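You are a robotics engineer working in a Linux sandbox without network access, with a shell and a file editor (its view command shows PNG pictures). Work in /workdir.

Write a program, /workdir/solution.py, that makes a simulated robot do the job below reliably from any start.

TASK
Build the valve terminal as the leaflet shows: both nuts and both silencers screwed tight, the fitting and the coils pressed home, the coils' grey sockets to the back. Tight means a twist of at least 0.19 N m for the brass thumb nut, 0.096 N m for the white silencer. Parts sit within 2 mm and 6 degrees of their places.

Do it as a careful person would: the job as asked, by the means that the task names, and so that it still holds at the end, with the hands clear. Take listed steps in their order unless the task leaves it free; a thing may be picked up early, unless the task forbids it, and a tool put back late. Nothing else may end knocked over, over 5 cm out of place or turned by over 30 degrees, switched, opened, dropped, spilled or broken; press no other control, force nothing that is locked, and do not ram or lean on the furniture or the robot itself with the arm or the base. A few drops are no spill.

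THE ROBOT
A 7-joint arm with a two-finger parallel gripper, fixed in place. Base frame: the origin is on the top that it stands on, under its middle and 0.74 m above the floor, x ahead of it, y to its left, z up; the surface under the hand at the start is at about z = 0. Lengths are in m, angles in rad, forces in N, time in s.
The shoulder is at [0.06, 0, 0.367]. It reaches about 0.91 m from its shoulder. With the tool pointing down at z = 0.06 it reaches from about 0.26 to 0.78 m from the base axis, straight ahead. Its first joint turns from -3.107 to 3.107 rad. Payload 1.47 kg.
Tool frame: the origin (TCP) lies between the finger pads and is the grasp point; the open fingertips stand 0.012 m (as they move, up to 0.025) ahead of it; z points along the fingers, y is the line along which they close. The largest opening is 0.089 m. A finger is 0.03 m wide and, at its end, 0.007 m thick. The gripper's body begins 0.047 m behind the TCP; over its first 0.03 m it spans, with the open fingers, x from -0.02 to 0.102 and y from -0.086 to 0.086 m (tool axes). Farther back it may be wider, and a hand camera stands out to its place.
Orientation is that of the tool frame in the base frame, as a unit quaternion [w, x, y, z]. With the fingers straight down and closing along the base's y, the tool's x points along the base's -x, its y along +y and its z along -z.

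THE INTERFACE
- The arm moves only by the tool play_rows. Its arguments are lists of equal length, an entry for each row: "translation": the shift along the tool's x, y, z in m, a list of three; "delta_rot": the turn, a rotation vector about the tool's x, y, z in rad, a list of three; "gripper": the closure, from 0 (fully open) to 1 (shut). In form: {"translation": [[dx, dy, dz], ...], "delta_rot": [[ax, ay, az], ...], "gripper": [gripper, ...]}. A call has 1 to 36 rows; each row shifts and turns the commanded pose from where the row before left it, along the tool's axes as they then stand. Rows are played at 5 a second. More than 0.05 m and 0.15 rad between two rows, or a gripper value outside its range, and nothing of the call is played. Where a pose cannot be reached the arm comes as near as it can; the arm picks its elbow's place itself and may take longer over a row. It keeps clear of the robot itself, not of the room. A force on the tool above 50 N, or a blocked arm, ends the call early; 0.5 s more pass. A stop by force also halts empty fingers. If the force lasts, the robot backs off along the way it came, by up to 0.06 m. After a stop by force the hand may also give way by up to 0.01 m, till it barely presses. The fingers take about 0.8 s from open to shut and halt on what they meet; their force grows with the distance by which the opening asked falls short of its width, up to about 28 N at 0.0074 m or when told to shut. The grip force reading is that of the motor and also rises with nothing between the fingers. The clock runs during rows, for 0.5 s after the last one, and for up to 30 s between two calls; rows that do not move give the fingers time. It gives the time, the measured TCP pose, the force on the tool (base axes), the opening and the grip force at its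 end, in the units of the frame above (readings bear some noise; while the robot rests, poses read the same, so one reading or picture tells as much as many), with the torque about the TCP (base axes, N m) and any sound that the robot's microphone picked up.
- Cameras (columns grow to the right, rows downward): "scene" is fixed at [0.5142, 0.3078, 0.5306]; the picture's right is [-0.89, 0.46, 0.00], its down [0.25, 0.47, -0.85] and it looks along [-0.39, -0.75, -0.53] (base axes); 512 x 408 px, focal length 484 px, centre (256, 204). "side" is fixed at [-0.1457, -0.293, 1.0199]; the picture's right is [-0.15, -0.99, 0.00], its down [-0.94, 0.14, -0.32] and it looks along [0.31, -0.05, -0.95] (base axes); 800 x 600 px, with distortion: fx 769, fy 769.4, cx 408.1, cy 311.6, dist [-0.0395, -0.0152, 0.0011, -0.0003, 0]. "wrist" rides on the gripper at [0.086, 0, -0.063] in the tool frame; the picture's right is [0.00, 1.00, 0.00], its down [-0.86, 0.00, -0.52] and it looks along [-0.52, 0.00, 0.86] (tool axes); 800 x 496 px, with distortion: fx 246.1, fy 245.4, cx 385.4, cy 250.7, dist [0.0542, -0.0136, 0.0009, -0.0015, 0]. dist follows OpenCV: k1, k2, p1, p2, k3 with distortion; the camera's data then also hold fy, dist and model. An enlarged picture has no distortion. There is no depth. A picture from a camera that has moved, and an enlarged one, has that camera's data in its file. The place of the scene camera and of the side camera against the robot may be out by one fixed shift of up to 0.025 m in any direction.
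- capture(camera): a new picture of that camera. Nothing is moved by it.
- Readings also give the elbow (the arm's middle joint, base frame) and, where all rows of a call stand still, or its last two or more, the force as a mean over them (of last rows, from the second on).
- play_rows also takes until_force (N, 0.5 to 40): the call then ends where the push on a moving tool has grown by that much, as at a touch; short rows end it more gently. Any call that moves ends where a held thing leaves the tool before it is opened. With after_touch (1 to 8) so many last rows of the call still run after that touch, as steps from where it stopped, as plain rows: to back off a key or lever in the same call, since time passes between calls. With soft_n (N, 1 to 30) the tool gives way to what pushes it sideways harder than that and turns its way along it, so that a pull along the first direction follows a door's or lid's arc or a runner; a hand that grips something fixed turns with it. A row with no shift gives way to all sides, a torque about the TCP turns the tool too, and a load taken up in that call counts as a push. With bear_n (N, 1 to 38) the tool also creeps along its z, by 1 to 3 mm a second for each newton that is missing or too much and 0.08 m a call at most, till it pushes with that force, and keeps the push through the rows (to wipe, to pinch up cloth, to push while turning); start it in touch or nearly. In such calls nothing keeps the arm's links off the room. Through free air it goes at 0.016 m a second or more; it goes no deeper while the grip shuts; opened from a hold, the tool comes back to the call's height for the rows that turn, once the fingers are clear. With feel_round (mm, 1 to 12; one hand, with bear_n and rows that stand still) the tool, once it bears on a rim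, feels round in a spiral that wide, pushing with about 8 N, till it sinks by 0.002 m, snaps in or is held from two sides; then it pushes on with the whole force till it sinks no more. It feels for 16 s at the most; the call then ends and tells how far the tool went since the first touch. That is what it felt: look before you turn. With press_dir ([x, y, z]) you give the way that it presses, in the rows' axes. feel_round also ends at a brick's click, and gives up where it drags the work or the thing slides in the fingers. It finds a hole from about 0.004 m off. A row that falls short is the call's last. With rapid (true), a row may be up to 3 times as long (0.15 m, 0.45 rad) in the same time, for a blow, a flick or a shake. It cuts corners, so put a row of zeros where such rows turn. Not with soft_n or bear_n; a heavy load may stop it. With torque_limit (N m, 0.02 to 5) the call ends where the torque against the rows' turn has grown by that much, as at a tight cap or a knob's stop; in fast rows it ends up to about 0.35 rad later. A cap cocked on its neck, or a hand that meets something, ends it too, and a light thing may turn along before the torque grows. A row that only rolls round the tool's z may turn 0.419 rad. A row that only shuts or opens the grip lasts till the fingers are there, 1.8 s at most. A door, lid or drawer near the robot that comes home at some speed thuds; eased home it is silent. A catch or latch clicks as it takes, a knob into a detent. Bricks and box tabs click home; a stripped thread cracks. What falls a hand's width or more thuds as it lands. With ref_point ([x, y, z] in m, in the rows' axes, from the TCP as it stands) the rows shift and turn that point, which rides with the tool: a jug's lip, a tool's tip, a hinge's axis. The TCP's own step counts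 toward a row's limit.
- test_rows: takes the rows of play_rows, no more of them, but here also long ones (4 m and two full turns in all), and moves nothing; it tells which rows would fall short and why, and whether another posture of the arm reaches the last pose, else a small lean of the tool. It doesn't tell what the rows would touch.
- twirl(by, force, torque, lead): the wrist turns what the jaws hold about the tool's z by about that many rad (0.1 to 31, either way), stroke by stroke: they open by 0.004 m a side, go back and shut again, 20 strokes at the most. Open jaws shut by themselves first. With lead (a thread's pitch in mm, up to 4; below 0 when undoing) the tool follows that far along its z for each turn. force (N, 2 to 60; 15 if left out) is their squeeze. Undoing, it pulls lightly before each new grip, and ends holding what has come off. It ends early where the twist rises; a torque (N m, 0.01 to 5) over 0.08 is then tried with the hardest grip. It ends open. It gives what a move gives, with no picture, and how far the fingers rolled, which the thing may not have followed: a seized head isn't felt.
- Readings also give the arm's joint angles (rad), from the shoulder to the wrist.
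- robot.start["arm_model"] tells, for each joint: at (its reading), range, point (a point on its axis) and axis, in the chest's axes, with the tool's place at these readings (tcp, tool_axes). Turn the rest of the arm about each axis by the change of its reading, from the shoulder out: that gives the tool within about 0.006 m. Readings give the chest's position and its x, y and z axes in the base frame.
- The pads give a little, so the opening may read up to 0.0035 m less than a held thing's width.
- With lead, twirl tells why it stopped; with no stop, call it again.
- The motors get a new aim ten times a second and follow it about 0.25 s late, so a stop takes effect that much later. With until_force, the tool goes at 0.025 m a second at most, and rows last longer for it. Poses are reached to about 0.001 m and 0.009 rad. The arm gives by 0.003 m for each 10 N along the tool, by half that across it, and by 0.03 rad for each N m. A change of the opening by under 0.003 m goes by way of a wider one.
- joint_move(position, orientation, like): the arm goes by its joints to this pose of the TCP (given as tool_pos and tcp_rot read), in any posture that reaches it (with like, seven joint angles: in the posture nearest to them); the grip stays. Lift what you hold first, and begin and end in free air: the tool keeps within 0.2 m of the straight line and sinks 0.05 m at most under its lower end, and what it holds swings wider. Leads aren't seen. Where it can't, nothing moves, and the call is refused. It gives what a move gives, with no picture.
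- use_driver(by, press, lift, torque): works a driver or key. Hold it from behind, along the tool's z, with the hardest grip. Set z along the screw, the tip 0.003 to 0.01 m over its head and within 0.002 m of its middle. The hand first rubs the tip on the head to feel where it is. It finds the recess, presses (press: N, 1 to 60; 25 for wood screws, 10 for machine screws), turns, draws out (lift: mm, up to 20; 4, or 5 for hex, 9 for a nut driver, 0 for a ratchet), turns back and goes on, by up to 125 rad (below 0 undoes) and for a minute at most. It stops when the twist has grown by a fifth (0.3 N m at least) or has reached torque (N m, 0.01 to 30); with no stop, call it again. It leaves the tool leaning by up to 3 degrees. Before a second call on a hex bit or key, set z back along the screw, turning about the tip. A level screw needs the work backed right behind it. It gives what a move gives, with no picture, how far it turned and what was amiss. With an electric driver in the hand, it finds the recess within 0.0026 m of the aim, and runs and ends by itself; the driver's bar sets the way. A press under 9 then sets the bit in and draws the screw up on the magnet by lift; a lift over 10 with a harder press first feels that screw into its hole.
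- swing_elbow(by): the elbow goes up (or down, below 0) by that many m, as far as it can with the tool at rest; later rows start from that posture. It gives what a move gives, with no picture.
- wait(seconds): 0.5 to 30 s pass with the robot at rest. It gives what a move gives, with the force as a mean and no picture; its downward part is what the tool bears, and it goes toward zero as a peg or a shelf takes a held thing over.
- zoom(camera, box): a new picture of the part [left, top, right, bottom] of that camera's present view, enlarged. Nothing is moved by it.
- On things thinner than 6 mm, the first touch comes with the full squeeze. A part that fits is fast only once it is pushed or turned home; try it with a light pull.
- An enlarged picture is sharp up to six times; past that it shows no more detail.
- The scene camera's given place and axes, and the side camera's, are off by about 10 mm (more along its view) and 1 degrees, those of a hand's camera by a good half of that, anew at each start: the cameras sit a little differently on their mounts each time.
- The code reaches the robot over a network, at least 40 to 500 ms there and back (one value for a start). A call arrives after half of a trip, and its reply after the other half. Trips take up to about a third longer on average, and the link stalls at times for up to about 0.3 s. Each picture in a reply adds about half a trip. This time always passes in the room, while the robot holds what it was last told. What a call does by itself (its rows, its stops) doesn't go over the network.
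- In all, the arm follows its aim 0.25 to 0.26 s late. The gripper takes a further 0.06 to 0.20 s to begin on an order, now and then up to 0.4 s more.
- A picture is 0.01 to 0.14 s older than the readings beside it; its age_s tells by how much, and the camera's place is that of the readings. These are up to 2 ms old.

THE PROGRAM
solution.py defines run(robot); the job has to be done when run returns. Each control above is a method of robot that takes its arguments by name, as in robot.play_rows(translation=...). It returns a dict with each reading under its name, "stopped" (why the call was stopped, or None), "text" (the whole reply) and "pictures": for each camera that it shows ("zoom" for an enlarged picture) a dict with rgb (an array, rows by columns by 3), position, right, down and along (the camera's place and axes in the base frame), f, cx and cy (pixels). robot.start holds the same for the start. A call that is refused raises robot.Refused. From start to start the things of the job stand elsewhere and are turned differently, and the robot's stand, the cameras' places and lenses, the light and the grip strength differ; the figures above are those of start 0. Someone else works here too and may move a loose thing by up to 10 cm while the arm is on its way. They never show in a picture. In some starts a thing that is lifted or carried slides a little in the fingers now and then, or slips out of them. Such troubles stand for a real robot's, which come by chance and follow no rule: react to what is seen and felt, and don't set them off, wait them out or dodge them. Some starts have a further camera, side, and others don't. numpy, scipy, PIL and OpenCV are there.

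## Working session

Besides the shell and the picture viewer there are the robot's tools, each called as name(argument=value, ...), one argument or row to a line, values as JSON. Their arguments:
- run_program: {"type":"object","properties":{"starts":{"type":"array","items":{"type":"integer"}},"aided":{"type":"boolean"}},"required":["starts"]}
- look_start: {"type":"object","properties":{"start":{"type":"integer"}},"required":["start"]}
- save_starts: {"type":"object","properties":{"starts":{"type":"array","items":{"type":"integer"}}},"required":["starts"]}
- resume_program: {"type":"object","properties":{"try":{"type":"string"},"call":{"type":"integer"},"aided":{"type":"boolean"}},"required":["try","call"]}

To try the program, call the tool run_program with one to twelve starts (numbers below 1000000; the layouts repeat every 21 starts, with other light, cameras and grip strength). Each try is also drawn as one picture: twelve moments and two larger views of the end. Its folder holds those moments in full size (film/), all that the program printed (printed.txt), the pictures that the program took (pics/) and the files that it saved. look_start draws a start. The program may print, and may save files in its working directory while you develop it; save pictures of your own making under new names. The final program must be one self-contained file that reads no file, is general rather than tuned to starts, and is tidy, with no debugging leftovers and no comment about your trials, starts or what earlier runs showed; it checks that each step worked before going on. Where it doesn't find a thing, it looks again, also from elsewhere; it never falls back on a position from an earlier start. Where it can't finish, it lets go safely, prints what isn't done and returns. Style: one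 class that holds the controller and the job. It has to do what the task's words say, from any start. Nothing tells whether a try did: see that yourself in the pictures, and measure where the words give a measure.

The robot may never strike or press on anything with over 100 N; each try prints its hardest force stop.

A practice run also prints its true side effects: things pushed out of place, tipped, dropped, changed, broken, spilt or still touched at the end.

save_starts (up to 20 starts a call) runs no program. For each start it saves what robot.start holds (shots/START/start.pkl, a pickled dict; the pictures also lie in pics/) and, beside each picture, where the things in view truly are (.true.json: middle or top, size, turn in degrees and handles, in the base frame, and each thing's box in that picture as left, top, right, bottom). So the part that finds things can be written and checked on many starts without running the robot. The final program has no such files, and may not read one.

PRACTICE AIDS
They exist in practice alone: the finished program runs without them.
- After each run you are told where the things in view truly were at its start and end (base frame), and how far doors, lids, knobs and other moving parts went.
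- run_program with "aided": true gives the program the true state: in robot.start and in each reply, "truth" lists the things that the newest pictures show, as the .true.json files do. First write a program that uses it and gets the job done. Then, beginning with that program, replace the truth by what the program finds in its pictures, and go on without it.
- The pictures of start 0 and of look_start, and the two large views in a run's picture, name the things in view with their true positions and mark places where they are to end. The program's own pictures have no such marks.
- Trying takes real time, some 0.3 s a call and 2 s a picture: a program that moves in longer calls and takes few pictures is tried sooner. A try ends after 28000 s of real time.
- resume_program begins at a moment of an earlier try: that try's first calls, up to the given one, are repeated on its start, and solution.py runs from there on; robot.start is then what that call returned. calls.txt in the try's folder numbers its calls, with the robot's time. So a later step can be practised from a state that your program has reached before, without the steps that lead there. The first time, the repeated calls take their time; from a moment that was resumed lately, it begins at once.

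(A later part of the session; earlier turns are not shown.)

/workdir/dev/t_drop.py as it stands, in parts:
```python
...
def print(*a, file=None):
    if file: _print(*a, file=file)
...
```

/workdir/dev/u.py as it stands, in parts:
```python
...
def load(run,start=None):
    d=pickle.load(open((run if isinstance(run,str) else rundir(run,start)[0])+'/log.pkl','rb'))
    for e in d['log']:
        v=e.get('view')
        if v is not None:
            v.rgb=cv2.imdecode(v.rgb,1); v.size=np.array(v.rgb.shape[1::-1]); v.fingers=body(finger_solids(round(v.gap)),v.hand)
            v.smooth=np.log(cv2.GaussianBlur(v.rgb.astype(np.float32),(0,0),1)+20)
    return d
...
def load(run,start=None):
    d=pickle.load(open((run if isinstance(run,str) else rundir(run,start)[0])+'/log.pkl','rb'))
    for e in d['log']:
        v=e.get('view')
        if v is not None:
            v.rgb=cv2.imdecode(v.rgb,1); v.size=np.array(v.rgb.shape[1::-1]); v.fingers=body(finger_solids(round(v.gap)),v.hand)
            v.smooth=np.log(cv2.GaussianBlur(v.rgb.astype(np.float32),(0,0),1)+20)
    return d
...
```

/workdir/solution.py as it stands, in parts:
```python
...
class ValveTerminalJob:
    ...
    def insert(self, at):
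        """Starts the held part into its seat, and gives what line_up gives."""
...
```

```bash
cd /workdir && cat > tmp/leaf.py <<'E'
import json,glob,numpy as np,cv2
tiles=[]
for s in range(20):
    best=None
    for cam in ('scene','side','wrist'):
        try: T=json.load(open(f'shots/{s}/pics/000_{cam}.true.json'))
        except FileNotFoundError: continue
        L=T if isinstance(T,list) else T.get('things',T)
        for t in L:
            if isinstance(t,dict) and 'leaflet' in str(t.get('name',t.get('what',''))):
                b=t['box']; a=(b[2]-b[0])*(b[3]-b[1])
                if best is None or a>best[0]: best=(a,cam,b)
    print(s,best)
E
python3 tmp/leaf.py; head -c 600 shots/0/pics/000_scene.true.json; ls -la tmp/*.png | awk '{print $9}' | tr '\n' ' ' | head -c 3000; ls runs | head -30 | tr '\n' ' '
```

```text
0 (108876, 'wrist', [30, 229, 452, 487])
1 None
2 None
3 None
4 None
5 None
6 None
7 None
8 None
9 (168400, 'wrist', [417, -22, 817, 399])
10 (68036, 'wrist', [251, 184, 484, 476])
11 None
12 None
13 (101959, 'wrist', [-55, 169, 348, 422])
14 None
15 (163020, 'wrist', [386, 85, 815, 465])
16 None
17 None
18 (120756, 'wrist', [277, 150, 625, 497])
19 (174720, 'wrist', [335, 93, 815, 457])
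{"time_s": 0.0, "things": [{"name": "green seal plate", "centre": [0.239, -0.03, 0.018], "size": [0.023, 0.058, 0.003], "yaw": -92.0, "tilt": 0, "foot_top_z": [0.016, 0.019], "box": [272, 332, 318, 360]}, {"name": "blue valve", "centre": [0.259, -0.215, 0.029], "size": [0.023, 0.058, 0.058], "yaw": 26.0, "tilt": 0, "foot_top_z": [0.0, 0.058], "box": [201, 250, 239, 288]}, {"name": "green seal plate", "centre": [0.237, -0.084, 0.018], "size": [0.023, 0.058, 0.003], "yaw": -92.0, "tilt": 0, "foot_top_z": [0.016, 0.019], "box": [253, 306, 297, 331]}, {"name": "red valve", "centre": [0.11, -0.339,tmp/a.png tmp/b.png tmp/m_scene_0.png tmp/m_scene_10.png tmp/m_side_0.png tmp/m_side_10.png tmp/m_wrist_0.png tmp/m_wrist_10.png 002_start1 003_start7 004_start7 005_start7 006_start7 007_start7 008_start7 009_start7 010_start7 011_start7 012_start7 013_start7 014_start7 015_start0 015_start7 016_start1 016_start11 016_start12 016_start14 016_start16 016_start17 016_start19 016_start3 016_start4 016_start5 017_start2 017_start7 018_start1 018_start2 018_start7 
```

```bash
cd /workdir && cat > tmp/leaf.py <<'E'
import json,glob,numpy as np,cv2
tiles=[]
for s in (0,9,10,13,15,18,19):
    T=json.load(open(f'shots/{s}/pics/000_wrist.true.json'))['things']
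    b=[t for t in T if 'leaflet' in t['name']][0]['box']
    im=cv2.imread(f'shots/{s}/pics/000_wrist.png')
    c=im[max(b[1],0):b[3],max(b[0],0):b[2]]
    k=480/max(c.shape[:2]); c=cv2.resize(c,None,fx=k,fy=k,interpolation=cv2.INTER_CUBIC)
    t=np.zeros((480,480,3),np.uint8); t[:c.shape[0],:c.shape[1]]=c[:480,:480]
    cv2.putText(t,str(s),(5,25),0,.9,(0,255,255),2); tiles.append(t)
tiles.append(np.zeros((480,480,3),np.uint8))
cv2.imwrite('tmp/leaflets.png',np.vstack([np.hstack(tiles[:4]),np.hstack(tiles[4:])]))
E
python3 tmp/leaf.py; find . -iname "*leaf*" | head; ls dev
```

```text
./tmp/leaf.py
./tmp/leaflets.png
base0.py
cal0.py
cal7.npy
core.py
dbg.py
e1.py
e2.py
e3.py
e4.py
e5.py
e6.py
e7.py
e8.py
e9.py
ed.py
fin.py
fit0.py
fit1.py
fit2.py
hand0.py
lay.py
src
src_bak_ctx7
src_bak_ctx8
t_all.py
t_bar.py
t_drop.py
t_post.py
t_survey.py
t_tw.py
u.py
v.py
```

View /workdir/tmp/leaflets.png

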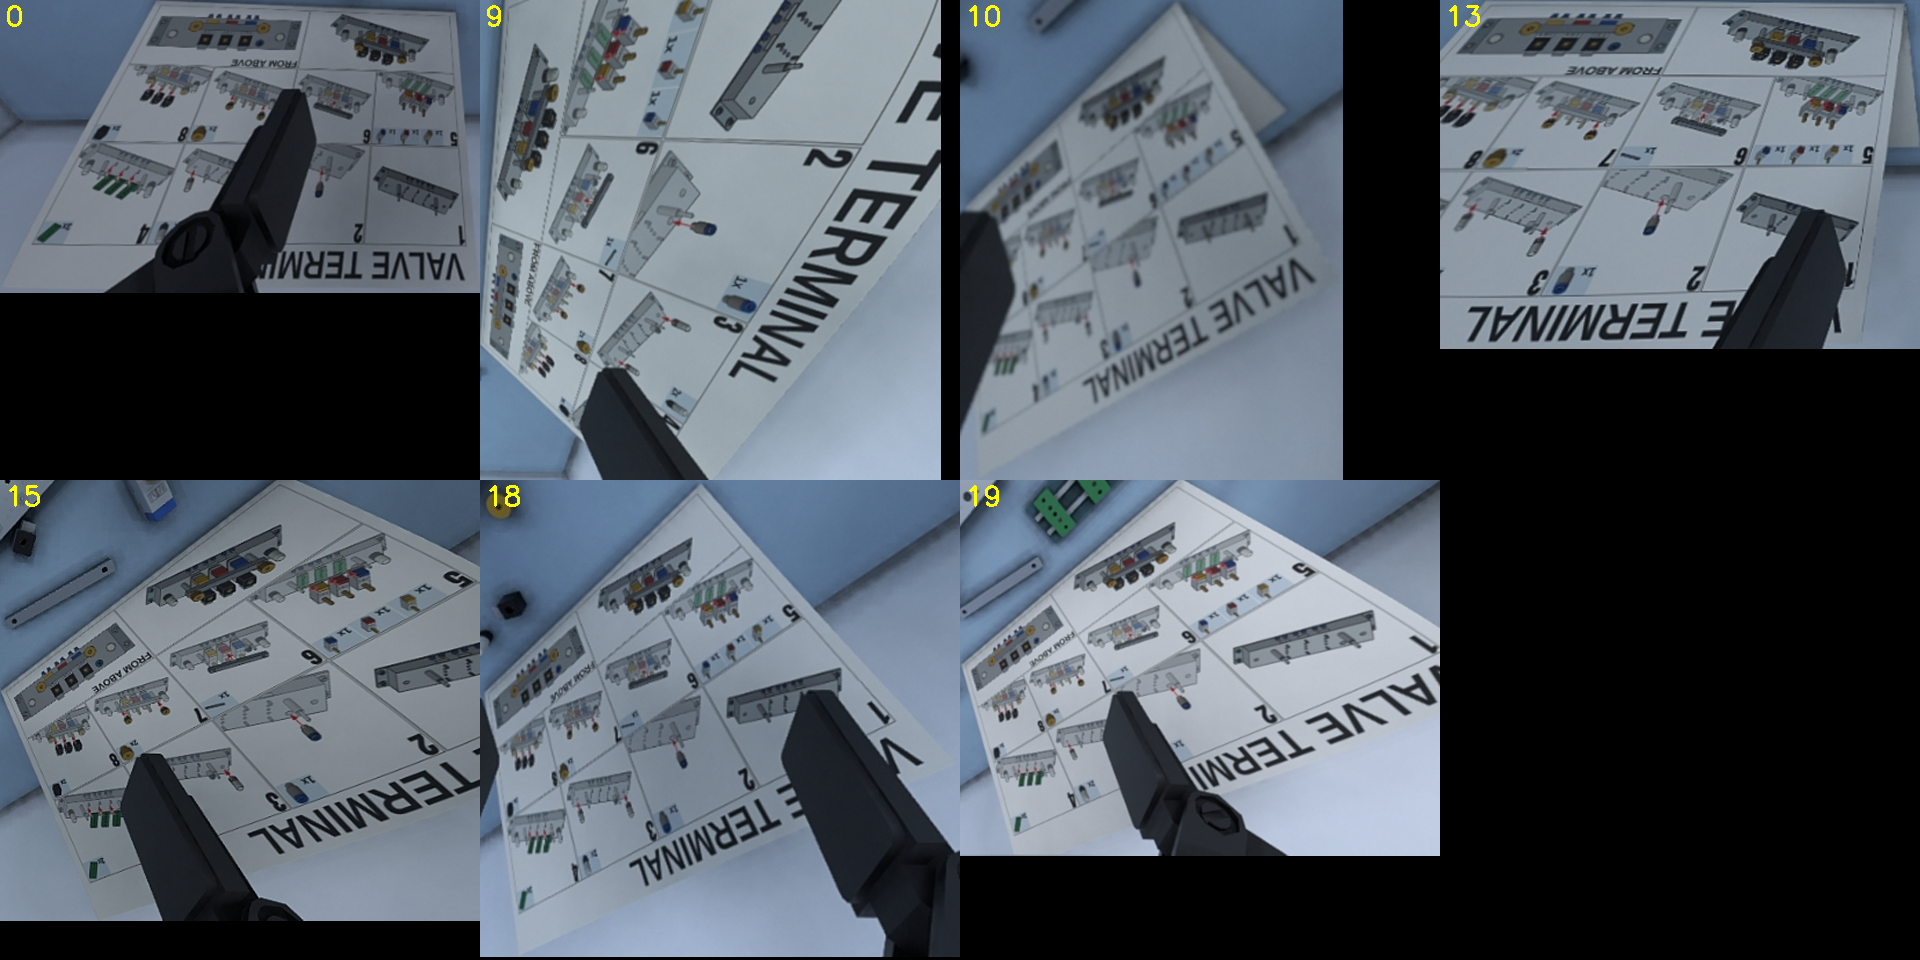

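```bash
cd /workdir && grep -n "^SUPPLY_PORT\|^EXHAUST_PORTS\|^STATIONS\|^STUDS" solution.py; cat > tmp/meas.py <<'E'
import sys,re,numpy as np
sys.path.insert(0,'/workdir')
import solution as S
Z=dict(fitting=35,silencer=45,plate=32,valve=62,bar=69,nut=86,coil=76)
def key(n):
    for k in ('blue valve','red valve','yellow valve'):
        if k in n: return k
    for k in ('holder','leaflet'):
        if k in n: return None
    return next(k for k in Z if k in n)
for line in open(sys.argv[1]):
    if not line.strip(): continue
    tag,rest=line.split(':',1)
    P=[(key(n),np.array([x,y,z],float)*1000,float(t)) for n,x,y,z,t in re.findall(r'([a-z ]+) \[(\S+), (\S+), (\S+)\] (\S+?)(?:;|$)',rest.strip())]
    P=[p for p in P if p[0]]
    red=next(p for p in P if p[0]=='red valve'); yaw=np.radians(red[2]); o=red[1][:2]
    for _ in range(3):
        R=np.array([[np.cos(yaw),-np.sin(yaw)],[np.sin(yaw),np.cos(yaw)]]); A=[];B=[];rows=[]
        for k,p,t in P:
            l=(p[:2]-o)@R
            at=min((np.array(a,float)+([0,5.2] if k=='coil' else 0) for n,a in S.LEAFLET if n==k),key=lambda a:np.linalg.norm(a-l))
            rows.append((k,np.linalg.norm(at-l),p[2]-Z[k.split()[-1]],t-np.degrees(yaw)))
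            if k in('silencer','nut','fitting'): A.append(at);B.append(p[:2])
        A=np.array(A);B=np.array(B);a=A-A.mean(0);b=B-B.mean(0)
        yaw=np.arctan2((a[:,0]*b[:,1]-a[:,1]*b[:,0]).sum(),(a*b).sum())
        o=B.mean(0)-np.array([[np.cos(yaw),-np.sin(yaw)],[np.sin(yaw),np.cos(yaw)]])@A.mean(0)
    ang=[abs((t+90)%180-90) if k in('plate','bar') else abs((t+180)%360-180) for k,_,_,t in rows if k not in('silencer','nut','fitting')]
    print(tag,len(rows),'parts; worst xy %.1f mm, z %.1f mm, turn %.1f deg'%(max(r[1] for r in rows),max(abs(r[2]) for r in rows),max(ang)))
E
cat > tmp/e35.txt <<'E'
29: plate [0.367, 0.013, 0.032] 45; blue valve [0.421, 0.068, 0.062] -135; plate [0.394, 0.041, 0.032] -135; red valve [0.394, 0.041, 0.062] -134; plate [0.421, 0.068, 0.032] -135; yellow valve [0.367, 0.014, 0.062] -134; bar [0.386, 0.05, 0.069] -135; coil [0.436, 0.053, 0.076] -135; coil [0.382, 0.0, 0.076] -135; coil [0.41, 0.026, 0.076] -135; nut [0.432, 0.097, 0.086] 103; nut [0.338, 0.003, 0.086] 15; silencer [0.325, -0.037, 0.045] -59; silencer [0.472, 0.11, 0.045] 148; fitting [0.457, 0.074, 0.035] -48
31: plate [0.481, -0.128, 0.032] 135; blue valve [0.427, -0.074, 0.062] -45; plate [0.455, -0.101, 0.032] 135; red valve [0.454, -0.1, 0.062] -45; plate [0.428, -0.074, 0.032] -45; yellow valve [0.481, -0.127, 0.062] -44; bar [0.446, -0.11, 0.069] 135; coil [0.442, -0.059, 0.076] -45; coil [0.469, -0.085, 0.076] -44; coil [0.496, -0.112, 0.076] -45; nut [0.492, -0.156, 0.086] 40; nut [0.398, -0.063, 0.086] -129; silencer [0.532, -0.17, 0.045] -34; silencer [0.385, -0.023, 0.045] 177; fitting [0.421, -0.038, 0.035] 61
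32: plate [0.249, -0.331, 0.032] -91; blue valve [0.25, -0.254, 0.062] -90; plate [0.25, -0.292, 0.032] -90; red valve [0.25, -0.292, 0.062] -90; plate [0.249, -0.254, 0.032] -91; yellow valve [0.249, -0.331, 0.062] -90; bar [0.238, -0.293, 0.069] -90; coil [0.271, -0.292, 0.076] -89; coil [0.271, -0.254, 0.076] -90; coil [0.27, -0.331, 0.076] -90; nut [0.237, -0.227, 0.086] 38; nut [0.237, -0.359, 0.086] -83; silencer [0.256, -0.397, 0.045] 141; silencer [0.256, -0.189, 0.045] 2; fitting [0.271, -0.225, 0.035] 63
35: plate [0.446, -0.093, 0.032] 135; blue valve [0.392, -0.038, 0.062] -45; plate [0.419, -0.065, 0.032] 135; red valve [0.419, -0.065, 0.062] -44; plate [0.392, -0.038, 0.032] 135; yellow valve [0.446, -0.093, 0.062] -45; bar [0.41, -0.075, 0.069] 135; coil [0.433, -0.05, 0.076] -44; coil [0.461, -0.078, 0.076] -45; coil [0.406, -0.023, 0.076] -44; nut [0.456, -0.121, 0.086] 81; nut [0.363, -0.028, 0.086] -89; silencer [0.35, 0.013, 0.045] -109; silencer [0.497, -0.135, 0.045] 95; fitting [0.386, -0.002, 0.035] 23
36: plate [0.411, -0.128, 0.032] 135; blue valve [0.357, -0.074, 0.062] -44; plate [0.383, -0.101, 0.032] 135; red valve [0.383, -0.101, 0.062] -44; plate [0.357, -0.074, 0.032] -45; yellow valve [0.41, -0.128, 0.062] -45; bar [0.375, -0.11, 0.069] 135; coil [0.371, -0.059, 0.076] -44; coil [0.398, -0.086, 0.076] -44; coil [0.425, -0.113, 0.076] -45; nut [0.328, -0.063, 0.086] -45; nut [0.421, -0.157, 0.086] -4; silencer [0.461, -0.17, 0.045] -70; silencer [0.314, -0.023, 0.045] -39; fitting [0.35, -0.038, 0.035] 41
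37: plate [0.199, -0.331, 0.032] -90; blue valve [0.2, -0.254, 0.062] -89; plate [0.2, -0.292, 0.032] -90; red valve [0.2, -0.292, 0.062] -89; plate [0.2, -0.254, 0.032] 90; yellow valve [0.2, -0.33, 0.062] -90; bar [0.187, -0.293, 0.069] 90; coil [0.221, -0.33, 0.076] -90; coil [0.221, -0.292, 0.076] -89; coil [0.221, -0.254, 0.076] -90; nut [0.187, -0.227, 0.086] -36; nut [0.187, -0.359, 0.086] 125; silencer [0.206, -0.397, 0.045] -70; silencer [0.206, -0.189, 0.045] 66; fitting [0.221, -0.225, 0.035] 143
E
python3 tmp/meas.py tmp/e35.txt; rm -rf __pycache__
```

```text
136:STATIONS = (-38, 0, 38)
137:SUPPLY_PORT, EXHAUST_PORTS, STUDS = (-68, 21), ((-104, 6), (104, 6)), ((-66, -13), (66, -13))
29 15 parts; worst xy 1.1 mm, z 0.0 mm, turn 1.0 deg
31 15 parts; worst xy 1.0 mm, z 0.0 mm, turn 0.9 deg
32 15 parts; worst xy 1.4 mm, z 0.0 mm, turn 1.0 deg
35 15 parts; worst xy 1.3 mm, z 0.0 mm, turn 1.2 deg
36 15 parts; worst xy 0.8 mm, z 0.0 mm, turn 1.0 deg
37 15 parts; worst xy 1.0 mm, z 0.0 mm, turn 1.0 deg
```

run_program(
  starts=[38,39,40,41,1000,2003],
)

```text
start 38: the program ran to its end; ended at 1330 s after 649 calls; force stops 0; side effects: none; picture: runs/036_start38/film.png
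truly, at the start (base frame, m): green seal plate middle [0.312, 0.129, 0.018], turned -15.0 degrees; blue valve middle [0.303, 0.315, 0.029], turned 69.0 degrees; green seal plate middle [0.364, 0.115, 0.018], turned -15.0 degrees; red valve middle [0.38, -0.19, 0.029], turned -26.0 degrees; green seal plate middle [0.416, 0.101, 0.018], turned -15.0 degrees; yellow valve middle [0.184, -0.038, 0.029], turned 103.0 degrees; clamp bar middle [0.498, 0.012, 0.006], turned -104.0 degrees; black solenoid coil middle [0.733, -0.156, 0.013], turned 54.0 degrees; black solenoid coil middle [0.688, -0.276, 0.013], turned 52.0 degrees; black solenoid coil middle [0.718, -0.348, 0.013], turned 94.0 degrees; brass thumb nut middle [0.411, -0.265, 0.011], turned -42.0 degrees; brass thumb nut middle [0.8, -0.211, 0.011], turned -1.0 degrees; white silencer middle [0.626, -0.085, 0.022], turned 137.0 degrees; white silencer middle [0.617, -0.199, 0.022], turned 95.0 degrees; blue supply fitting middle [0.52, -0.362, 0.014], turned -109.0 degrees; seal rest middle [0.364, 0.115, 0.008], turned -15.0 degrees
truly, at the end (base frame, m): green seal plate middle [0.481, -0.127, 0.032], turned -45.0 degrees; blue valve middle [0.427, -0.074, 0.062], turned -44.0 degrees; green seal plate middle [0.454, -0.1, 0.032], turned -45.0 degrees; red valve middle [0.455, -0.101, 0.062], turned -45.0 degrees; green seal plate middle [0.428, -0.074, 0.032], turned -45.0 degrees; yellow valve middle [0.482, -0.127, 0.062], turned -46.0 degrees; clamp bar middle [0.445, -0.109, 0.069], turned 135.0 degrees; black solenoid coil middle [0.47, -0.086, 0.076], turned -45.0 degrees; black solenoid coil middle [0.442, -0.059, 0.076], turned -45.0 degrees; black solenoid coil middle [0.497, -0.113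, 0.076], turned -45.0 degrees; brass thumb nut middle [0.398, -0.063, 0.086], turned -38.0 degrees; brass thumb nut middle [0.492, -0.156, 0.086], turned -19.0 degrees; white silencer middle [0.532, -0.17, 0.045], turned 139.0 degrees; white silencer middle [0.385, -0.023, 0.045], turned 82.0 degrees; blue supply fitting middle [0.421, -0.038, 0.035], turned -20.0 degrees; fitting holder middle [0.614, -0.302, 0.007], turned -45.0 degrees
The valve terminal is built.

start 39: the program ran to its end; ended at 1292 s after 615 calls; force stops 0; side effects: none; picture: runs/036_start39/film.png
truly, at the start (base frame, m): green seal plate middle [0.298, 0.227, 0.018], turned -47.0 degrees; blue valve middle [0.293, -0.052, 0.029], turned -168.0 degrees; green seal plate middle [0.334, 0.187, 0.018], turned -47.0 degrees; red valve middle [0.195, 0.113, 0.029], turned 133.0 degrees; green seal plate middle [0.371, 0.148, 0.018], turned -47.0 degrees; yellow valve middle [0.344, -0.135, 0.029], turned 96.0 degrees; clamp bar middle [0.466, -0.361, 0.006], turned -76.0 degrees; black solenoid coil middle [0.572, -0.012, 0.013], turned -163.0 degrees; black solenoid coil middle [0.599, -0.155, 0.013], turned 93.0 degrees; black solenoid coil middle [0.73, -0.304, 0.013], turned 103.0 degrees; brass thumb nut middle [0.306, 0.018, 0.011], turned -8.0 degrees; brass thumb nut middle [0.447, 0.004, 0.011], turned 152.0 degrees; white silencer middle [0.62, -0.053, 0.022], turned -158.0 degrees; white silencer middle [0.763, -0.133, 0.022], turned -118.0 degrees; blue supply fitting middle [0.661, -0.415, 0.014], turned 75.0 degrees; fitting holder middle [0.614, -0.302, 0.007], turned -45.0 degrees
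truly, at the end (base frame, m): green seal plate middle [0.481, -0.127, 0.032], turned 135.0 degrees; blue valve middle [0.427, -0.074, 0.062], turned -44.0 degrees; green seal plate middle [0.454, -0.101, 0.032], turned -45.0 degrees; red valve middle [0.454, -0.101, 0.062], turned -45.0 degrees; green seal plate middle [0.428, -0.074, 0.032], turned -45.0 degrees; yellow valve middle [0.481, -0.127, 0.062], turned -44.0 degrees; clamp bar middle [0.446, -0.109, 0.069], turned -45.0 degrees; black solenoid coil middle [0.469, -0.086, 0.076], turned -45.0 degrees; black solenoid coil middle [0.442, -0.059, 0.076], turned -45.0 degrees; black solenoid coil middle [0.496, -0.112, 0.076], turned -45.0 degrees; brass thumb nut middle [0.492, -0.156, 0.086], turned -50.0 degrees; brass thumb nut middle [0.398, -0.063, 0.086], turned 113.0 degrees; white silencer middle [0.385, -0.023, 0.045], turned -176.0 degrees; white silencer middle [0.532, -0.17, 0.045], turned -117.0 degrees; blue supply fitting middle [0.421, -0.038, 0.035], turned 120.0 degrees; fitting holder middle [0.614, -0.302, 0.007], turned -45.0 degrees
The valve terminal is built.

start 40: the program ran to its end; ended at 1339 s after 679 calls; force stops 0; side effects: none; picture: runs/036_start40/film.png
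truly, at the start (base frame, m): green seal plate middle [0.329, 0.113, 0.018], turned -44.0 degrees; blue valve middle [0.323, -0.215, 0.029], turned -42.0 degrees; green seal plate middle [0.367, 0.075, 0.018], turned -44.0 degrees; red valve middle [0.307, 0.265, 0.029], turned 83.0 degrees; green seal plate middle [0.406, 0.037, 0.018], turned -44.0 degrees; yellow valve middle [0.206, 0.052, 0.029], turned 173.0 degrees; clamp bar middle [0.51, -0.042, 0.006], turned -56.0 degrees; black solenoid coil middle [0.635, -0.17, 0.013], turned 4.0 degrees; black solenoid coil middle [0.511, -0.127, 0.013], turned -23.0 degrees; black solenoid coil middle [0.72, -0.149, 0.013], turned 6.0 degrees; brass thumb nut middle [0.709, -0.358, 0.011], turned -75.0 degrees; brass thumb nut middle [0.381, -0.228, 0.011], turned -82.0 degrees; white silencer middle [0.74, -0.304, 0.022], turned 17.0 degrees; white silencer middle [0.676, -0.441, 0.022], turned 165.0 degrees; blue supply fitting middle [0.645, -0.226, 0.014], turned 95.0 degrees; leaflet middle [0.584, 0.103, 0.133], turned -47.0 degrees
truly, at the end (base frame, m): green seal plate middle [0.446, -0.163, 0.032], turned -45.0 degrees; blue valve middle [0.392, -0.109, 0.062], turned -44.0 degrees; green seal plate middle [0.419, -0.136, 0.032], turned -45.0 degrees; red valve middle [0.419, -0.136, 0.062], turned -44.0 degrees; green seal plate middle [0.392, -0.109, 0.032], turned -44.0 degrees; yellow valve middle [0.446, -0.163, 0.062], turned -46.0 degrees; clamp bar middle [0.41, -0.145, 0.069], turned -45.0 degrees; black solenoid coil middle [0.434, -0.12, 0.076], turned -44.0 degrees; black solenoid coil middle [0.406, -0.094, 0.076], turned -44.0 degrees; black solenoid coil middle [0.461, -0.148, 0.076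], turned -45.0 degrees; brass thumb nut middle [0.457, -0.192, 0.086], turned -93.0 degrees; brass thumb nut middle [0.363, -0.098, 0.086], turned -100.0 degrees; white silencer middle [0.35, -0.058, 0.045], turned 20.0 degrees; white silencer middle [0.497, -0.205, 0.045], turned -148.0 degrees; blue supply fitting middle [0.386, -0.073, 0.035], turned 140.0 degrees; leaflet middle [0.584, 0.103, 0.133], turned -47.0 degrees
Trouble: a pose was out of reach.
The valve terminal is built.

start 41: the program ran to its end; ended at 1383 s after 642 calls; force stops 0; side effects: none; picture: runs/036_start41/film.png
truly, at the start (base frame, m): green seal plate middle [0.25, 0.045, 0.018], turned -83.0 degrees; blue valve middle [0.448, 0.0, 0.029], turned 164.0 degrees; green seal plate middle [0.256, -0.009, 0.018], turned -83.0 degrees; red valve middle [0.398, 0.105, 0.029], turned -6.0 degrees; green seal plate middle [0.262, -0.063, 0.018], turned -83.0 degrees; yellow valve middle [0.346, -0.215, 0.029], turned 92.0 degrees; clamp bar middle [0.128, -0.256, 0.006], turned -64.0 degrees; black solenoid coil middle [0.333, -0.44, 0.013], turned 32.0 degrees; black solenoid coil middle [0.482, -0.608, 0.013], turned -168.0 degrees; black solenoid coil middle [0.375, -0.5, 0.013], turned -84.0 degrees; brass thumb nut middle [0.311, -0.29, 0.011], turned -106.0 degrees; brass thumb nut middle [0.258, -0.758, 0.011], turned 0.0 degrees; white silencer middle [0.319, -0.622, 0.022], turned -49.0 degrees; white silencer middle [0.412, -0.626, 0.022], turned -22.0 degrees; blue supply fitting middle [0.069, -0.493, 0.014], turned 69.0 degrees; leaflet middle [0.54, -0.314, 0.133], turned -86.0 degrees
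truly, at the end (base frame, m): green seal plate middle [0.25, -0.331, 0.032], turned 90.0 degrees; blue valve middle [0.25, -0.254, 0.062], turned -89.0 degrees; green seal plate middle [0.249, -0.292, 0.032], turned -90.0 degrees; red valve middle [0.25, -0.292, 0.062], turned -90.0 degrees; green seal plate middle [0.25, -0.255, 0.032], turned -90.0 degrees; yellow valve middle [0.249, -0.33, 0.062], turned -90.0 degrees; clamp bar middle [0.236, -0.293, 0.069], turned -90.0 degrees; black solenoid coil middle [0.271, -0.254, 0.076], turned -90.0 degrees; black solenoid coil middle [0.27, -0.33, 0.076], turned -90.0 degrees; black solenoid coil middle [0.271, -0.292, 0.076], turned -89.0 degrees; brass thumb nut middle [0.237, -0.227, 0.086], turned -121.0 degrees; brass thumb nut middle [0.237, -0.359, 0.086], turned -18.0 degrees; white silencer middle [0.256, -0.189, 0.045], turned -47.0 degrees; white silencer middle [0.256, -0.397, 0.045], turned -20.0 degrees; blue supply fitting middle [0.271, -0.225, 0.035], turned 160.0 degrees; leaflet middle [0.54, -0.314, 0.133], turned -86.0 degrees
Trouble: no way was found to take the red valve.
The valve terminal is built.

start 1000: the program ran to its end; ended at 1474 s after 686 calls; force stops 0; side effects: none; picture: runs/036_start1000/film.png
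truly, at the start (base frame, m): green seal plate middle [0.26, -0.019, 0.018], turned -116.0 degrees; blue valve middle [0.408, -0.096, 0.029], turned -126.0 degrees; green seal plate middle [0.236, -0.068, 0.018], turned -116.0 degrees; red valve middle [0.334, -0.282, 0.029], turned 145.0 degrees; green seal plate middle [0.213, -0.116, 0.018], turned -116.0 degrees; yellow valve middle [0.354, 0.094, 0.029], turned 106.0 degrees; clamp bar middle [0.394, -0.311, 0.006], turned -83.0 degrees; black solenoid coil middle [0.305, -0.413, 0.013], turned 111.0 degrees; black solenoid coil middle [0.353, -0.495, 0.013], turned -14.0 degrees; black solenoid coil middle [0.306, -0.594, 0.013], turned -63.0 degrees; brass thumb nut middle [0.334, -0.368, 0.011], turned 91.0 degrees; brass thumb nut middle [0.403, -0.433, 0.011], turned 148.0 degrees; white silencer middle [0.081, -0.529, 0.022], turned 14.0 degrees; white silencer middle [0.287, -0.546, 0.022], turned -89.0 degrees; blue supply fitting middle [0.195, -0.718, 0.014], turned 119.0 degrees; fitting holder middle [0.22, -0.598, 0.007], turned -90.0 degrees
truly, at the end (base frame, m): green seal plate middle [0.25, -0.381, 0.032], turned 90.0 degrees; blue valve middle [0.25, -0.304, 0.062], turned -89.0 degrees; green seal plate middle [0.25, -0.342, 0.032], turned -90.0 degrees; red valve middle [0.25, -0.342, 0.062], turned -89.0 degrees; green seal plate middle [0.25, -0.305, 0.032], turned -90.0 degrees; yellow valve middle [0.25, -0.381, 0.062], turned -90.0 degrees; clamp bar middle [0.237, -0.343, 0.069], turned -90.0 degrees; black solenoid coil middle [0.271, -0.342, 0.076], turned -89.0 degrees; black solenoid coil middle [0.271, -0.304, 0.076], turned -89.0 degrees; black solenoid coil middle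 [0.271, -0.381, 0.076], turned -90.0 degrees; brass thumb nut middle [0.237, -0.277, 0.086], turned 6.0 degrees; brass thumb nut middle [0.237, -0.409, 0.086], turned 114.0 degrees; white silencer middle [0.256, -0.447, 0.045], turned 38.0 degrees; white silencer middle [0.256, -0.239, 0.045], turned -87.0 degrees; blue supply fitting middle [0.271, -0.275, 0.035], turned 164.0 degrees; fitting holder middle [0.22, -0.598, 0.007], turned -90.0 degrees
Trouble: the blue valve slipped out of the fingers.
Trouble: the nut is not where it was.
The valve terminal is built.

start 2003: the program ran to its end; ended at 1637 s after 753 calls; force stops 0; side effects: none; picture: runs/036_start2003/film.png
truly, at the start (base frame, m): green seal plate middle [0.642, 0.302, 0.018], turned -125.0 degrees; blue valve middle [0.764, 0.21, 0.029], turned -120.0 degrees; green seal plate middle [0.612, 0.258, 0.018], turned -125.0 degrees; red valve middle [0.34, 0.124, 0.029], turned 57.0 degrees; green seal plate middle [0.581, 0.213, 0.018], turned -125.0 degrees; yellow valve middle [0.458, -0.04, 0.029], turned 136.0 degrees; clamp bar middle [0.66, 0.122, 0.006], turned -152.0 degrees; black solenoid coil middle [0.315, -0.164, 0.013], turned 123.0 degrees; black solenoid coil middle [0.401, -0.151, 0.013], turned -75.0 degrees; black solenoid coil middle [0.285, 0.102, 0.013], turned 38.0 degrees; brass thumb nut middle [0.529, -0.003, 0.011], turned 98.0 degrees; brass thumb nut middle [0.369, -0.212, 0.011], turned 34.0 degrees; white silencer middle [0.241, -0.326, 0.022], turned -137.0 degrees; white silencer middle [0.45, -0.107, 0.022], turned 100.0 degrees; blue supply fitting middle [0.279, -0.113, 0.014], turned -49.0 degrees; leaflet middle [0.601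, -0.196, 0.133], turned -136.0 degrees
truly, at the end (base frame, m): green seal plate middle [0.367, 0.013, 0.032], turned -135.0 degrees; blue valve middle [0.421, 0.068, 0.062], turned -135.0 degrees; green seal plate middle [0.394, 0.041, 0.032], turned -135.0 degrees; red valve middle [0.395, 0.041, 0.062], turned -135.0 degrees; green seal plate middle [0.421, 0.067, 0.032], turned -135.0 degrees; yellow valve middle [0.367, 0.013, 0.062], turned -135.0 degrees; clamp bar middle [0.385, 0.05, 0.069], turned -135.0 degrees; black solenoid coil middle [0.436, 0.053, 0.076], turned -135.0 degrees; black solenoid coil middle [0.382, -0.002, 0.076], turned -134.0 degrees; black solenoid coil middle [0.41, 0.026, 0.076], turned -134.0 degrees; brass thumb nut middle [0.432, 0.097, 0.086], turned 103.0 degrees; brass thumb nut middle [0.338, 0.003, 0.086], turned 14.0 degrees; white silencer middle [0.325, -0.037, 0.045], turned -88.0 degrees; white silencer middle [0.472, 0.11, 0.045], turned 146.0 degrees; blue supply fitting middle [0.457, 0.074, 0.035], turned -48.0 degrees; fitting holder middle [0.193, -0.118, 0.007], turned -135.0 degrees
Trouble: the plate slipped out of the fingers.
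Trouble: the fingers did not shut properly on the plate.
The valve terminal is built.
```

```bash
cd /workdir && cmp solution.py tmp/final_v1.py && echo "solution unchanged" && cat > tmp/e36.txt <<'E'
38: plate [0.481, -0.127, 0.032] -45; blue valve [0.427, -0.074, 0.062] -44; plate [0.454, -0.1, 0.032] -45; red valve [0.455, -0.101, 0.062] -45; plate [0.428, -0.074, 0.032] -45; yellow valve [0.482, -0.127, 0.062] -46; bar [0.445, -0.109, 0.069] 135; coil [0.47, -0.086, 0.076] -45; coil [0.442, -0.059, 0.076] -45; coil [0.497, -0.113, 0.076] -45; nut [0.398, -0.063, 0.086] -38; nut [0.492, -0.156, 0.086] -19; silencer [0.532, -0.17, 0.045] 139; silencer [0.385, -0.023, 0.045] 82; fitting [0.421, -0.038, 0.035] -20
39: plate [0.481, -0.127, 0.032] 135; blue valve [0.427, -0.074, 0.062] -44; plate [0.454, -0.101, 0.032] -45; red valve [0.454, -0.101, 0.062] -45; plate [0.428, -0.074, 0.032] -45; yellow valve [0.481, -0.127, 0.062] -44; bar [0.446, -0.109, 0.069] -45; coil [0.469, -0.086, 0.076] -45; coil [0.442, -0.059, 0.076] -45; coil [0.496, -0.112, 0.076] -45; nut [0.492, -0.156, 0.086] -50; nut [0.398, -0.063, 0.086] 113; silencer [0.385, -0.023, 0.045] -176; silencer [0.532, -0.17, 0.045] -117; fitting [0.421, -0.038, 0.035] 120
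40: plate [0.446, -0.163, 0.032] -45; blue valve [0.392, -0.109, 0.062] -44; plate [0.419, -0.136, 0.032] -45; red valve [0.419, -0.136, 0.062] -44; plate [0.392, -0.109, 0.032] -44; yellow valve [0.446, -0.163, 0.062] -46; bar [0.41, -0.145, 0.069] -45; coil [0.434, -0.12, 0.076] -44; coil [0.406, -0.094, 0.076] -44; coil [0.461, -0.148, 0.076] -45; nut [0.457, -0.192, 0.086] -93; nut [0.363, -0.098, 0.086] -100; silencer [0.35, -0.058, 0.045] 20; silencer [0.497, -0.205, 0.045] -148; fitting [0.386, -0.073, 0.035] 140
41: plate [0.25, -0.331, 0.032] 90; blue valve [0.25, -0.254, 0.062] -89; plate [0.249, -0.292, 0.032] -90; red valve [0.25, -0.292, 0.062] -90; plate [0.25, -0.255, 0.032] -90; yellow valve [0.249, -0.33, 0.062] -90; bar [0.236, -0.293, 0.069] -90; coil [0.271, -0.254, 0.076] -90; coil [0.27, -0.33, 0.076] -90; coil [0.271, -0.292, 0.076] -89; nut [0.237, -0.227, 0.086] -121; nut [0.237, -0.359, 0.086] -18; silencer [0.256, -0.189, 0.045] -47; silencer [0.256, -0.397, 0.045] -20; fitting [0.271, -0.225, 0.035] 160
1000: plate [0.25, -0.381, 0.032] 90; blue valve [0.25, -0.304, 0.062] -89; plate [0.25, -0.342, 0.032] -90; red valve [0.25, -0.342, 0.062] -89; plate [0.25, -0.305, 0.032] -90; yellow valve [0.25, -0.381, 0.062] -90; bar [0.237, -0.343, 0.069] -90; coil [0.271, -0.342, 0.076] -89; coil [0.271, -0.304, 0.076] -89; coil [0.271, -0.381, 0.076] -90; nut [0.237, -0.277, 0.086] 6; nut [0.237, -0.409, 0.086] 114; silencer [0.256, -0.447, 0.045] 38; silencer [0.256, -0.239, 0.045] -87; fitting [0.271, -0.275, 0.035] 164
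2003: plate [0.367, 0.013, 0.032] -135; blue valve [0.421, 0.068, 0.062] -135; plate [0.394, 0.041, 0.032] -135; red valve [0.395, 0.041, 0.062] -135; plate [0.421, 0.067, 0.032] -135; yellow valve [0.367, 0.013, 0.062] -135; bar [0.385, 0.05, 0.069] -135; coil [0.436, 0.053, 0.076] -135; coil [0.382, -0.002, 0.076] -134; coil [0.41, 0.026, 0.076] -134; nut [0.432, 0.097, 0.086] 103; nut [0.338, 0.003, 0.086] 14; silencer [0.325, -0.037, 0.045] -88; silencer [0.472, 0.11, 0.045] 146; fitting [0.457, 0.074, 0.035] -48
E
python3 -B tmp/meas.py tmp/e36.txt; for d in runs/034_* runs/035_* runs/036_*; do echo "$d: $(tr '\n' '|' < $d/printed.txt)"; done; grep -n -B3 -A32 "def screw\|def tighten" solution.py | head -90
```

```text
solution unchanged
38 15 parts; worst xy 1.1 mm, z 0.0 mm, turn 1.1 deg
39 15 parts; worst xy 1.2 mm, z 0.0 mm, turn 0.9 deg
40 15 parts; worst xy 1.3 mm, z 0.0 mm, turn 1.0 deg
41 15 parts; worst xy 1.6 mm, z 0.0 mm, turn 1.0 deg
1000 15 parts; worst xy 1.0 mm, z 0.0 mm, turn 1.0 deg
2003 15 parts; worst xy 1.0 mm, z 0.0 mm, turn 1.0 deg
runs/034_start20: The valve terminal is built.|
runs/034_start21: The valve terminal is built.|
runs/034_start24: The valve terminal is built.|
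runs/034_start25: Trouble: the coil is not home.|The valve terminal is built.|
runs/034_start27: The valve terminal is built.|
runs/034_start28: Trouble: the fitting is not where it was.|The valve terminal is built.|
runs/035_start29: Trouble: the plate slipped out of the fingers.|The valve terminal is built.|
runs/035_start31: Trouble: the bar is not where it was.|The valve terminal is built.|
runs/035_start32: Trouble: the blue valve cannot be put on as it sits in the fingers.|The valve terminal is built.|
runs/035_start35: The valve terminal is built.|
runs/035_start36: Trouble: the bar is not where it was.|The valve terminal is built.|
runs/035_start37: Trouble: the yellow valve slipped out of the fingers.|Trouble: the coil slipped out of the fingers.|The valve terminal is built.|
runs/036_start1000: Trouble: the blue valve slipped out of the fingers.|Trouble: the nut is not where it was.|The valve terminal is built.|
runs/036_start2003: Trouble: the plate slipped out of the fingers.|Trouble: the fingers did not shut properly on the plate.|The valve terminal is built.|
runs/036_start38: The valve terminal is built.|
runs/036_start39: The valve terminal is built.|
runs/036_start40: Trouble: a pose was out of reach.|The valve terminal is built.|
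runs/036_start41: Trouble: no way was found to take the red valve.|The valve terminal is built.|
1853-            self.settle(self.aim, .6)
1854-        return 'torque asked for' in reply['text']
1855-
1856:    def screw(self, part):
1857-        """Turns a started part down till it is tight. Fingers too weak for the torque are asked for a little less."""
1858-        kind = KINDS[part.name]
1859-        if not self.held:
1860-            hand = hand_frame(part.home + UP * part.height, azimuth_of(part.home) + STROKE / 2)
1861-            self.open_to(kind.pinches[0].width + 9)
1862-            if not self.travel(raised(hand, 35)):
1863-                raise RuntimeError(f'the {part.name} could not be reached')
1864-            self.lower_to(raised(hand, 35))
1865-            self.settle(raised(hand, 35), .6)
1866-            self.lower_to(hand)
1867-        self.held = None
1868-        for share in [1] * (4 + int(part.height * 2 * np.pi / STROKE)) + [.92, .92, .86, .86]:
1869-            part.tight = self.stroke(part, share * kind.torque)
1870-            if part.tight:
1871-                self.stroke(part, 1.12 * kind.torque, most=1.2)
1872-                break
1873-
1874-    def height_seen(self, part):
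1875-        """Rises and looks: how far a part stands above its place, or None if the picture does not show it there."""
1876-        self.rise(35)
1877-        view = self.look_at(part)
1878-        place = self.manifold_in(view) @ inv(self.manifold.pose) @ part.pose
1879-        freedom = .1, .1, 2, .01, .01, .01 if KINDS[part.name].period else 0
1880-        pose, support = best_of(fit(body(part.solids, raised(place, by)), [view], self.things(self.manifold, part),
1881-                                    freedom, crosswise=True) for by in (0, 3, 7))
1882-        return (pose - place)[2, 3] if support > .42 and (inv(place) @ pose)[2, 2] > .998 else None
1883-
1884-    def height_felt(self, part, force):
1885-        """Presses on a part with the fingertips: how far it then stands above its place."""
1886-        top, relief = top_of(part.solids), self.relief()
1887-        yaws = sorted(yaw_of(part.pose) + np.arange(4) * np.pi / 2,
1888-                      key=lambda yaw: abs(wrap(yaw - azimuth_of(part.pose[:3, 3]))))
```

View /workdir/runs/036_start2003/film.png

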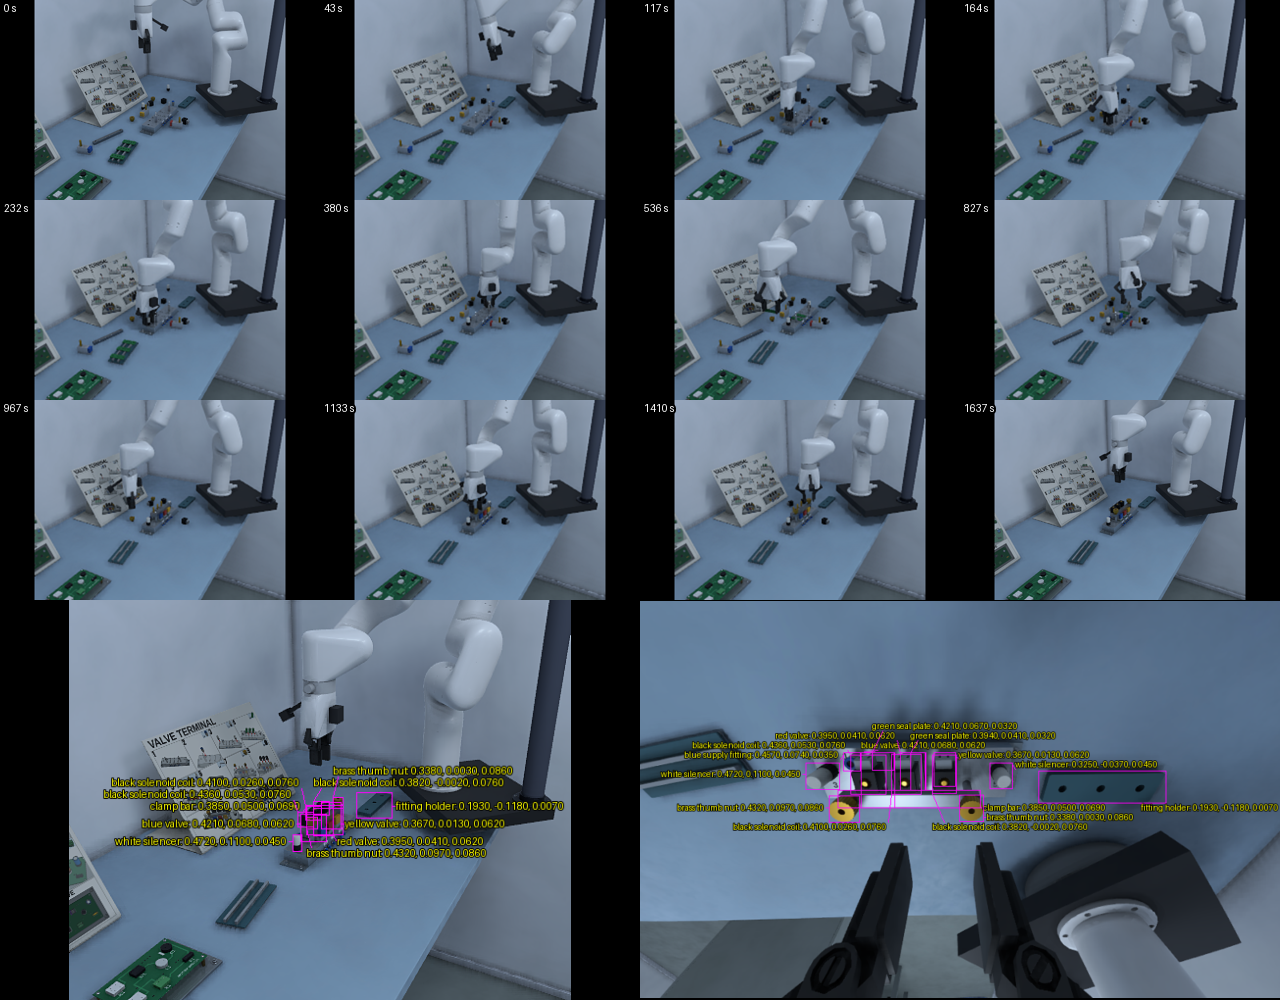

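```bash
cd /workdir && cp solution.py tmp/final_keep.py && cat > solution.py <<'E'
def run(robot):
    for reply in (robot.start, robot.capture(camera='wrist')):
        for thing in reply.get('truth') or []:
            print(thing['name'], thing['centre'], 'yaw', thing['yaw'], 'tilt', thing['tilt'])
        print('-')
E
tail -2 runs/035_start29/calls.txt runs/036_start2003/calls.txt 2>/dev/null || (tail -n 2 runs/035_start29/calls.txt; tail -n 2 runs/036_start2003/calls.txt); grep -h "TROUBLE" runs/*_start8/trace.txt 2>/dev/null | head; ls -d runs/*_start8; grep -rh "'tilt': [1-9]\|\"tilt\": [1-9]" shots/*/pics/*.true.json | head -c 300
```

```text
604 1253.3 s zoom
605 1254.9 s play_rows
752 1635.3 s zoom
753 1637.1 s play_rows
[466] TROUBLE the plate slipped out of the fingers 
[496] TROUBLE no way was found to take the plate 
[528] TROUBLE no way was found to take the plate 
[562] TROUBLE no way was found to take the plate 
[596] TROUBLE no way was found to take the plate 
[630] TROUBLE no way was found to take the plate 
[665] TROUBLE the plate cannot be put on as it sits in the fingers 
[707] TROUBLE the plate slipped out of the fingers 
[451] TROUBLE the nut slipped out of the fingers 
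[693] TROUBLE the nut slipped out of the fingers 
runs/025_start8
runs/030_start8
{"time_s": 0.0, "things": [{"name": "green seal plate", "centre": [0.314, 0.035, 0.018], "size": [0.023, 0.058, 0.003], "yaw": -72.0, "tilt": 0, "foot_top_z": [0.016, 0.019], "box": [212, 335, 262, 362]}, {"name": "blue valve", "centre": [0.061, -0.165, 0.029], "size": [0.023, 0.058, 0.058], "yaw": 
```

resume_program(
  try="runs/036_start2003",
  call=753,
  aided=true,
)

```text
start 2003: the program ran to its end; ended at 1591 s after 1 calls; force stops 6, the hardest at 60 N; side effects: none; picture: runs/037_start2003/film.png
truly, at the start (base frame, m): green seal plate middle [0.642, 0.302, 0.018], turned -125.0 degrees; blue valve middle [0.764, 0.21, 0.029], turned -120.0 degrees; green seal plate middle [0.612, 0.258, 0.018], turned -125.0 degrees; red valve middle [0.34, 0.124, 0.029], turned 57.0 degrees; green seal plate middle [0.581, 0.213, 0.018], turned -125.0 degrees; yellow valve middle [0.458, -0.04, 0.029], turned 136.0 degrees; clamp bar middle [0.66, 0.122, 0.006], turned -152.0 degrees; black solenoid coil middle [0.315, -0.164, 0.013], turned 123.0 degrees; black solenoid coil middle [0.401, -0.151, 0.013], turned -75.0 degrees; black solenoid coil middle [0.285, 0.102, 0.013], turned 38.0 degrees; brass thumb nut middle [0.529, -0.003, 0.011], turned 98.0 degrees; brass thumb nut middle [0.369, -0.212, 0.011], turned 34.0 degrees; white silencer middle [0.241, -0.326, 0.022], turned -137.0 degrees; white silencer middle [0.45, -0.107, 0.022], turned 100.0 degrees; blue supply fitting middle [0.279, -0.113, 0.014], turned -49.0 degrees; leaflet middle [0.601, -0.196, 0.133], turned -136.0 degrees
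truly, at the end (base frame, m): green seal plate middle [0.367, 0.014, 0.032], turned -135.0 degrees; blue valve middle [0.422, 0.068, 0.062], turned -135.0 degrees; green seal plate middle [0.394, 0.04, 0.032], turned -135.0 degrees; red valve middle [0.395, 0.041, 0.062], turned -135.0 degrees; green seal plate middle [0.421, 0.067, 0.032], turned -135.0 degrees; yellow valve middle [0.367, 0.013, 0.062], turned -135.0 degrees; clamp bar middle [0.385, 0.051, 0.069], turned -135.0 degrees; black solenoid coil middle [0.437, 0.053, 0.076], turned -134.0 degrees; black solenoid coil middle [0.382, -0.002, 0.076], turned -134.0 degrees; black solenoid coil middle [0.41, 0.026, 0.076], turned -134.0 degrees; brass thumb nut middle [0.432, 0.097, 0.086], turned 98.0 degrees; brass thumb nut middle [0.338, 0.003, 0.086], turned 15.0 degrees; white silencer middle [0.325, -0.037, 0.045], turned -87.0 degrees; white silencer middle [0.472, 0.11, 0.045], turned 145.0 degrees; blue supply fitting middle [0.457, 0.074, 0.035], turned -48.0 degrees; fitting holder middle [0.193, -0.118, 0.007], turned -135.0 degrees
green seal plate [0.367, 0.014, 0.032] yaw -135.0 tilt 0
blue valve [0.422, 0.068, 0.062] yaw -135.0 tilt 0
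green seal plate [0.394, 0.04, 0.032] yaw -135.0 tilt 0
red valve [0.395, 0.041, 0.062] yaw -135.0 tilt 0
green seal plate [0.421, 0.067, 0.032] yaw -135.0 tilt 0
yellow valve [0.367, 0.013, 0.062] yaw -135.0 tilt 0
clamp bar [0.385, 0.051, 0.069] yaw -135.0 tilt 0
black solenoid coil [0.437, 0.053, 0.076] yaw -134.0 tilt 0
black solenoid coil [0.382, -0.002, 0.076] yaw -134.0 tilt 0
black solenoid coil [0.41, 0.026, 0.076] yaw -134.0 tilt 0
brass thumb nut [0.432, 0.097, 0.086] yaw 98.0 tilt 0
brass thumb nut [0.338, 0.003, 0.086] yaw 15.0 tilt 0
white silencer [0.325, -0.037, 0.045] yaw -87.0 tilt 0
white silencer [0.472, 0.11, 0.045] yaw 145.0 tilt 0
blue supply fitting [0.457, 0.074, 0.035] yaw -48.0 tilt 0
fitting holder [0.193, -0.118, 0.007] yaw -135.0 tilt 0
-
green seal plate [0.367, 0.014, 0.032] yaw -135.0 tilt 0
blue valve [0.422, 0.068, 0.062] yaw -135.0 tilt 0
green seal plate [0.394, 0.04, 0.032] yaw -135.0 tilt 0
red valve [0.395, 0.041, 0.062] yaw -135.0 tilt 0
green seal plate [0.421, 0.067, 0.032] yaw -135.0 tilt 0
yellow valve [0.367, 0.013, 0.062] yaw -135.0 tilt 0
clamp bar [0.385, 0.051, 0.069] yaw -135.0 tilt 0
black solenoid coil [0.437, 0.053, 0.076] yaw -134.0 tilt 0
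black solenoid coil [0.382, -0.002, 0.076] yaw -134.0 tilt 0
black solenoid coil [0.41, 0.026, 0.076] yaw -134.0 tilt 0
brass thumb nut [0.432, 0.097, 0.086] yaw 98.0 tilt 0
brass thumb nut [0.338, 0.003, 0.086] yaw 15.0 tilt 0
white silencer [0.325, -0.037, 0.045] yaw -87.0 tilt 0
white silencer [0.472, 0.11, 0.045] yaw 145.0 tilt 0
blue supply fitting [0.457, 0.074, 0.035] yaw -48.0 tilt 0
fitting holder [0.193, -0.118, 0.007] yaw -135.0 tilt 0
-
```

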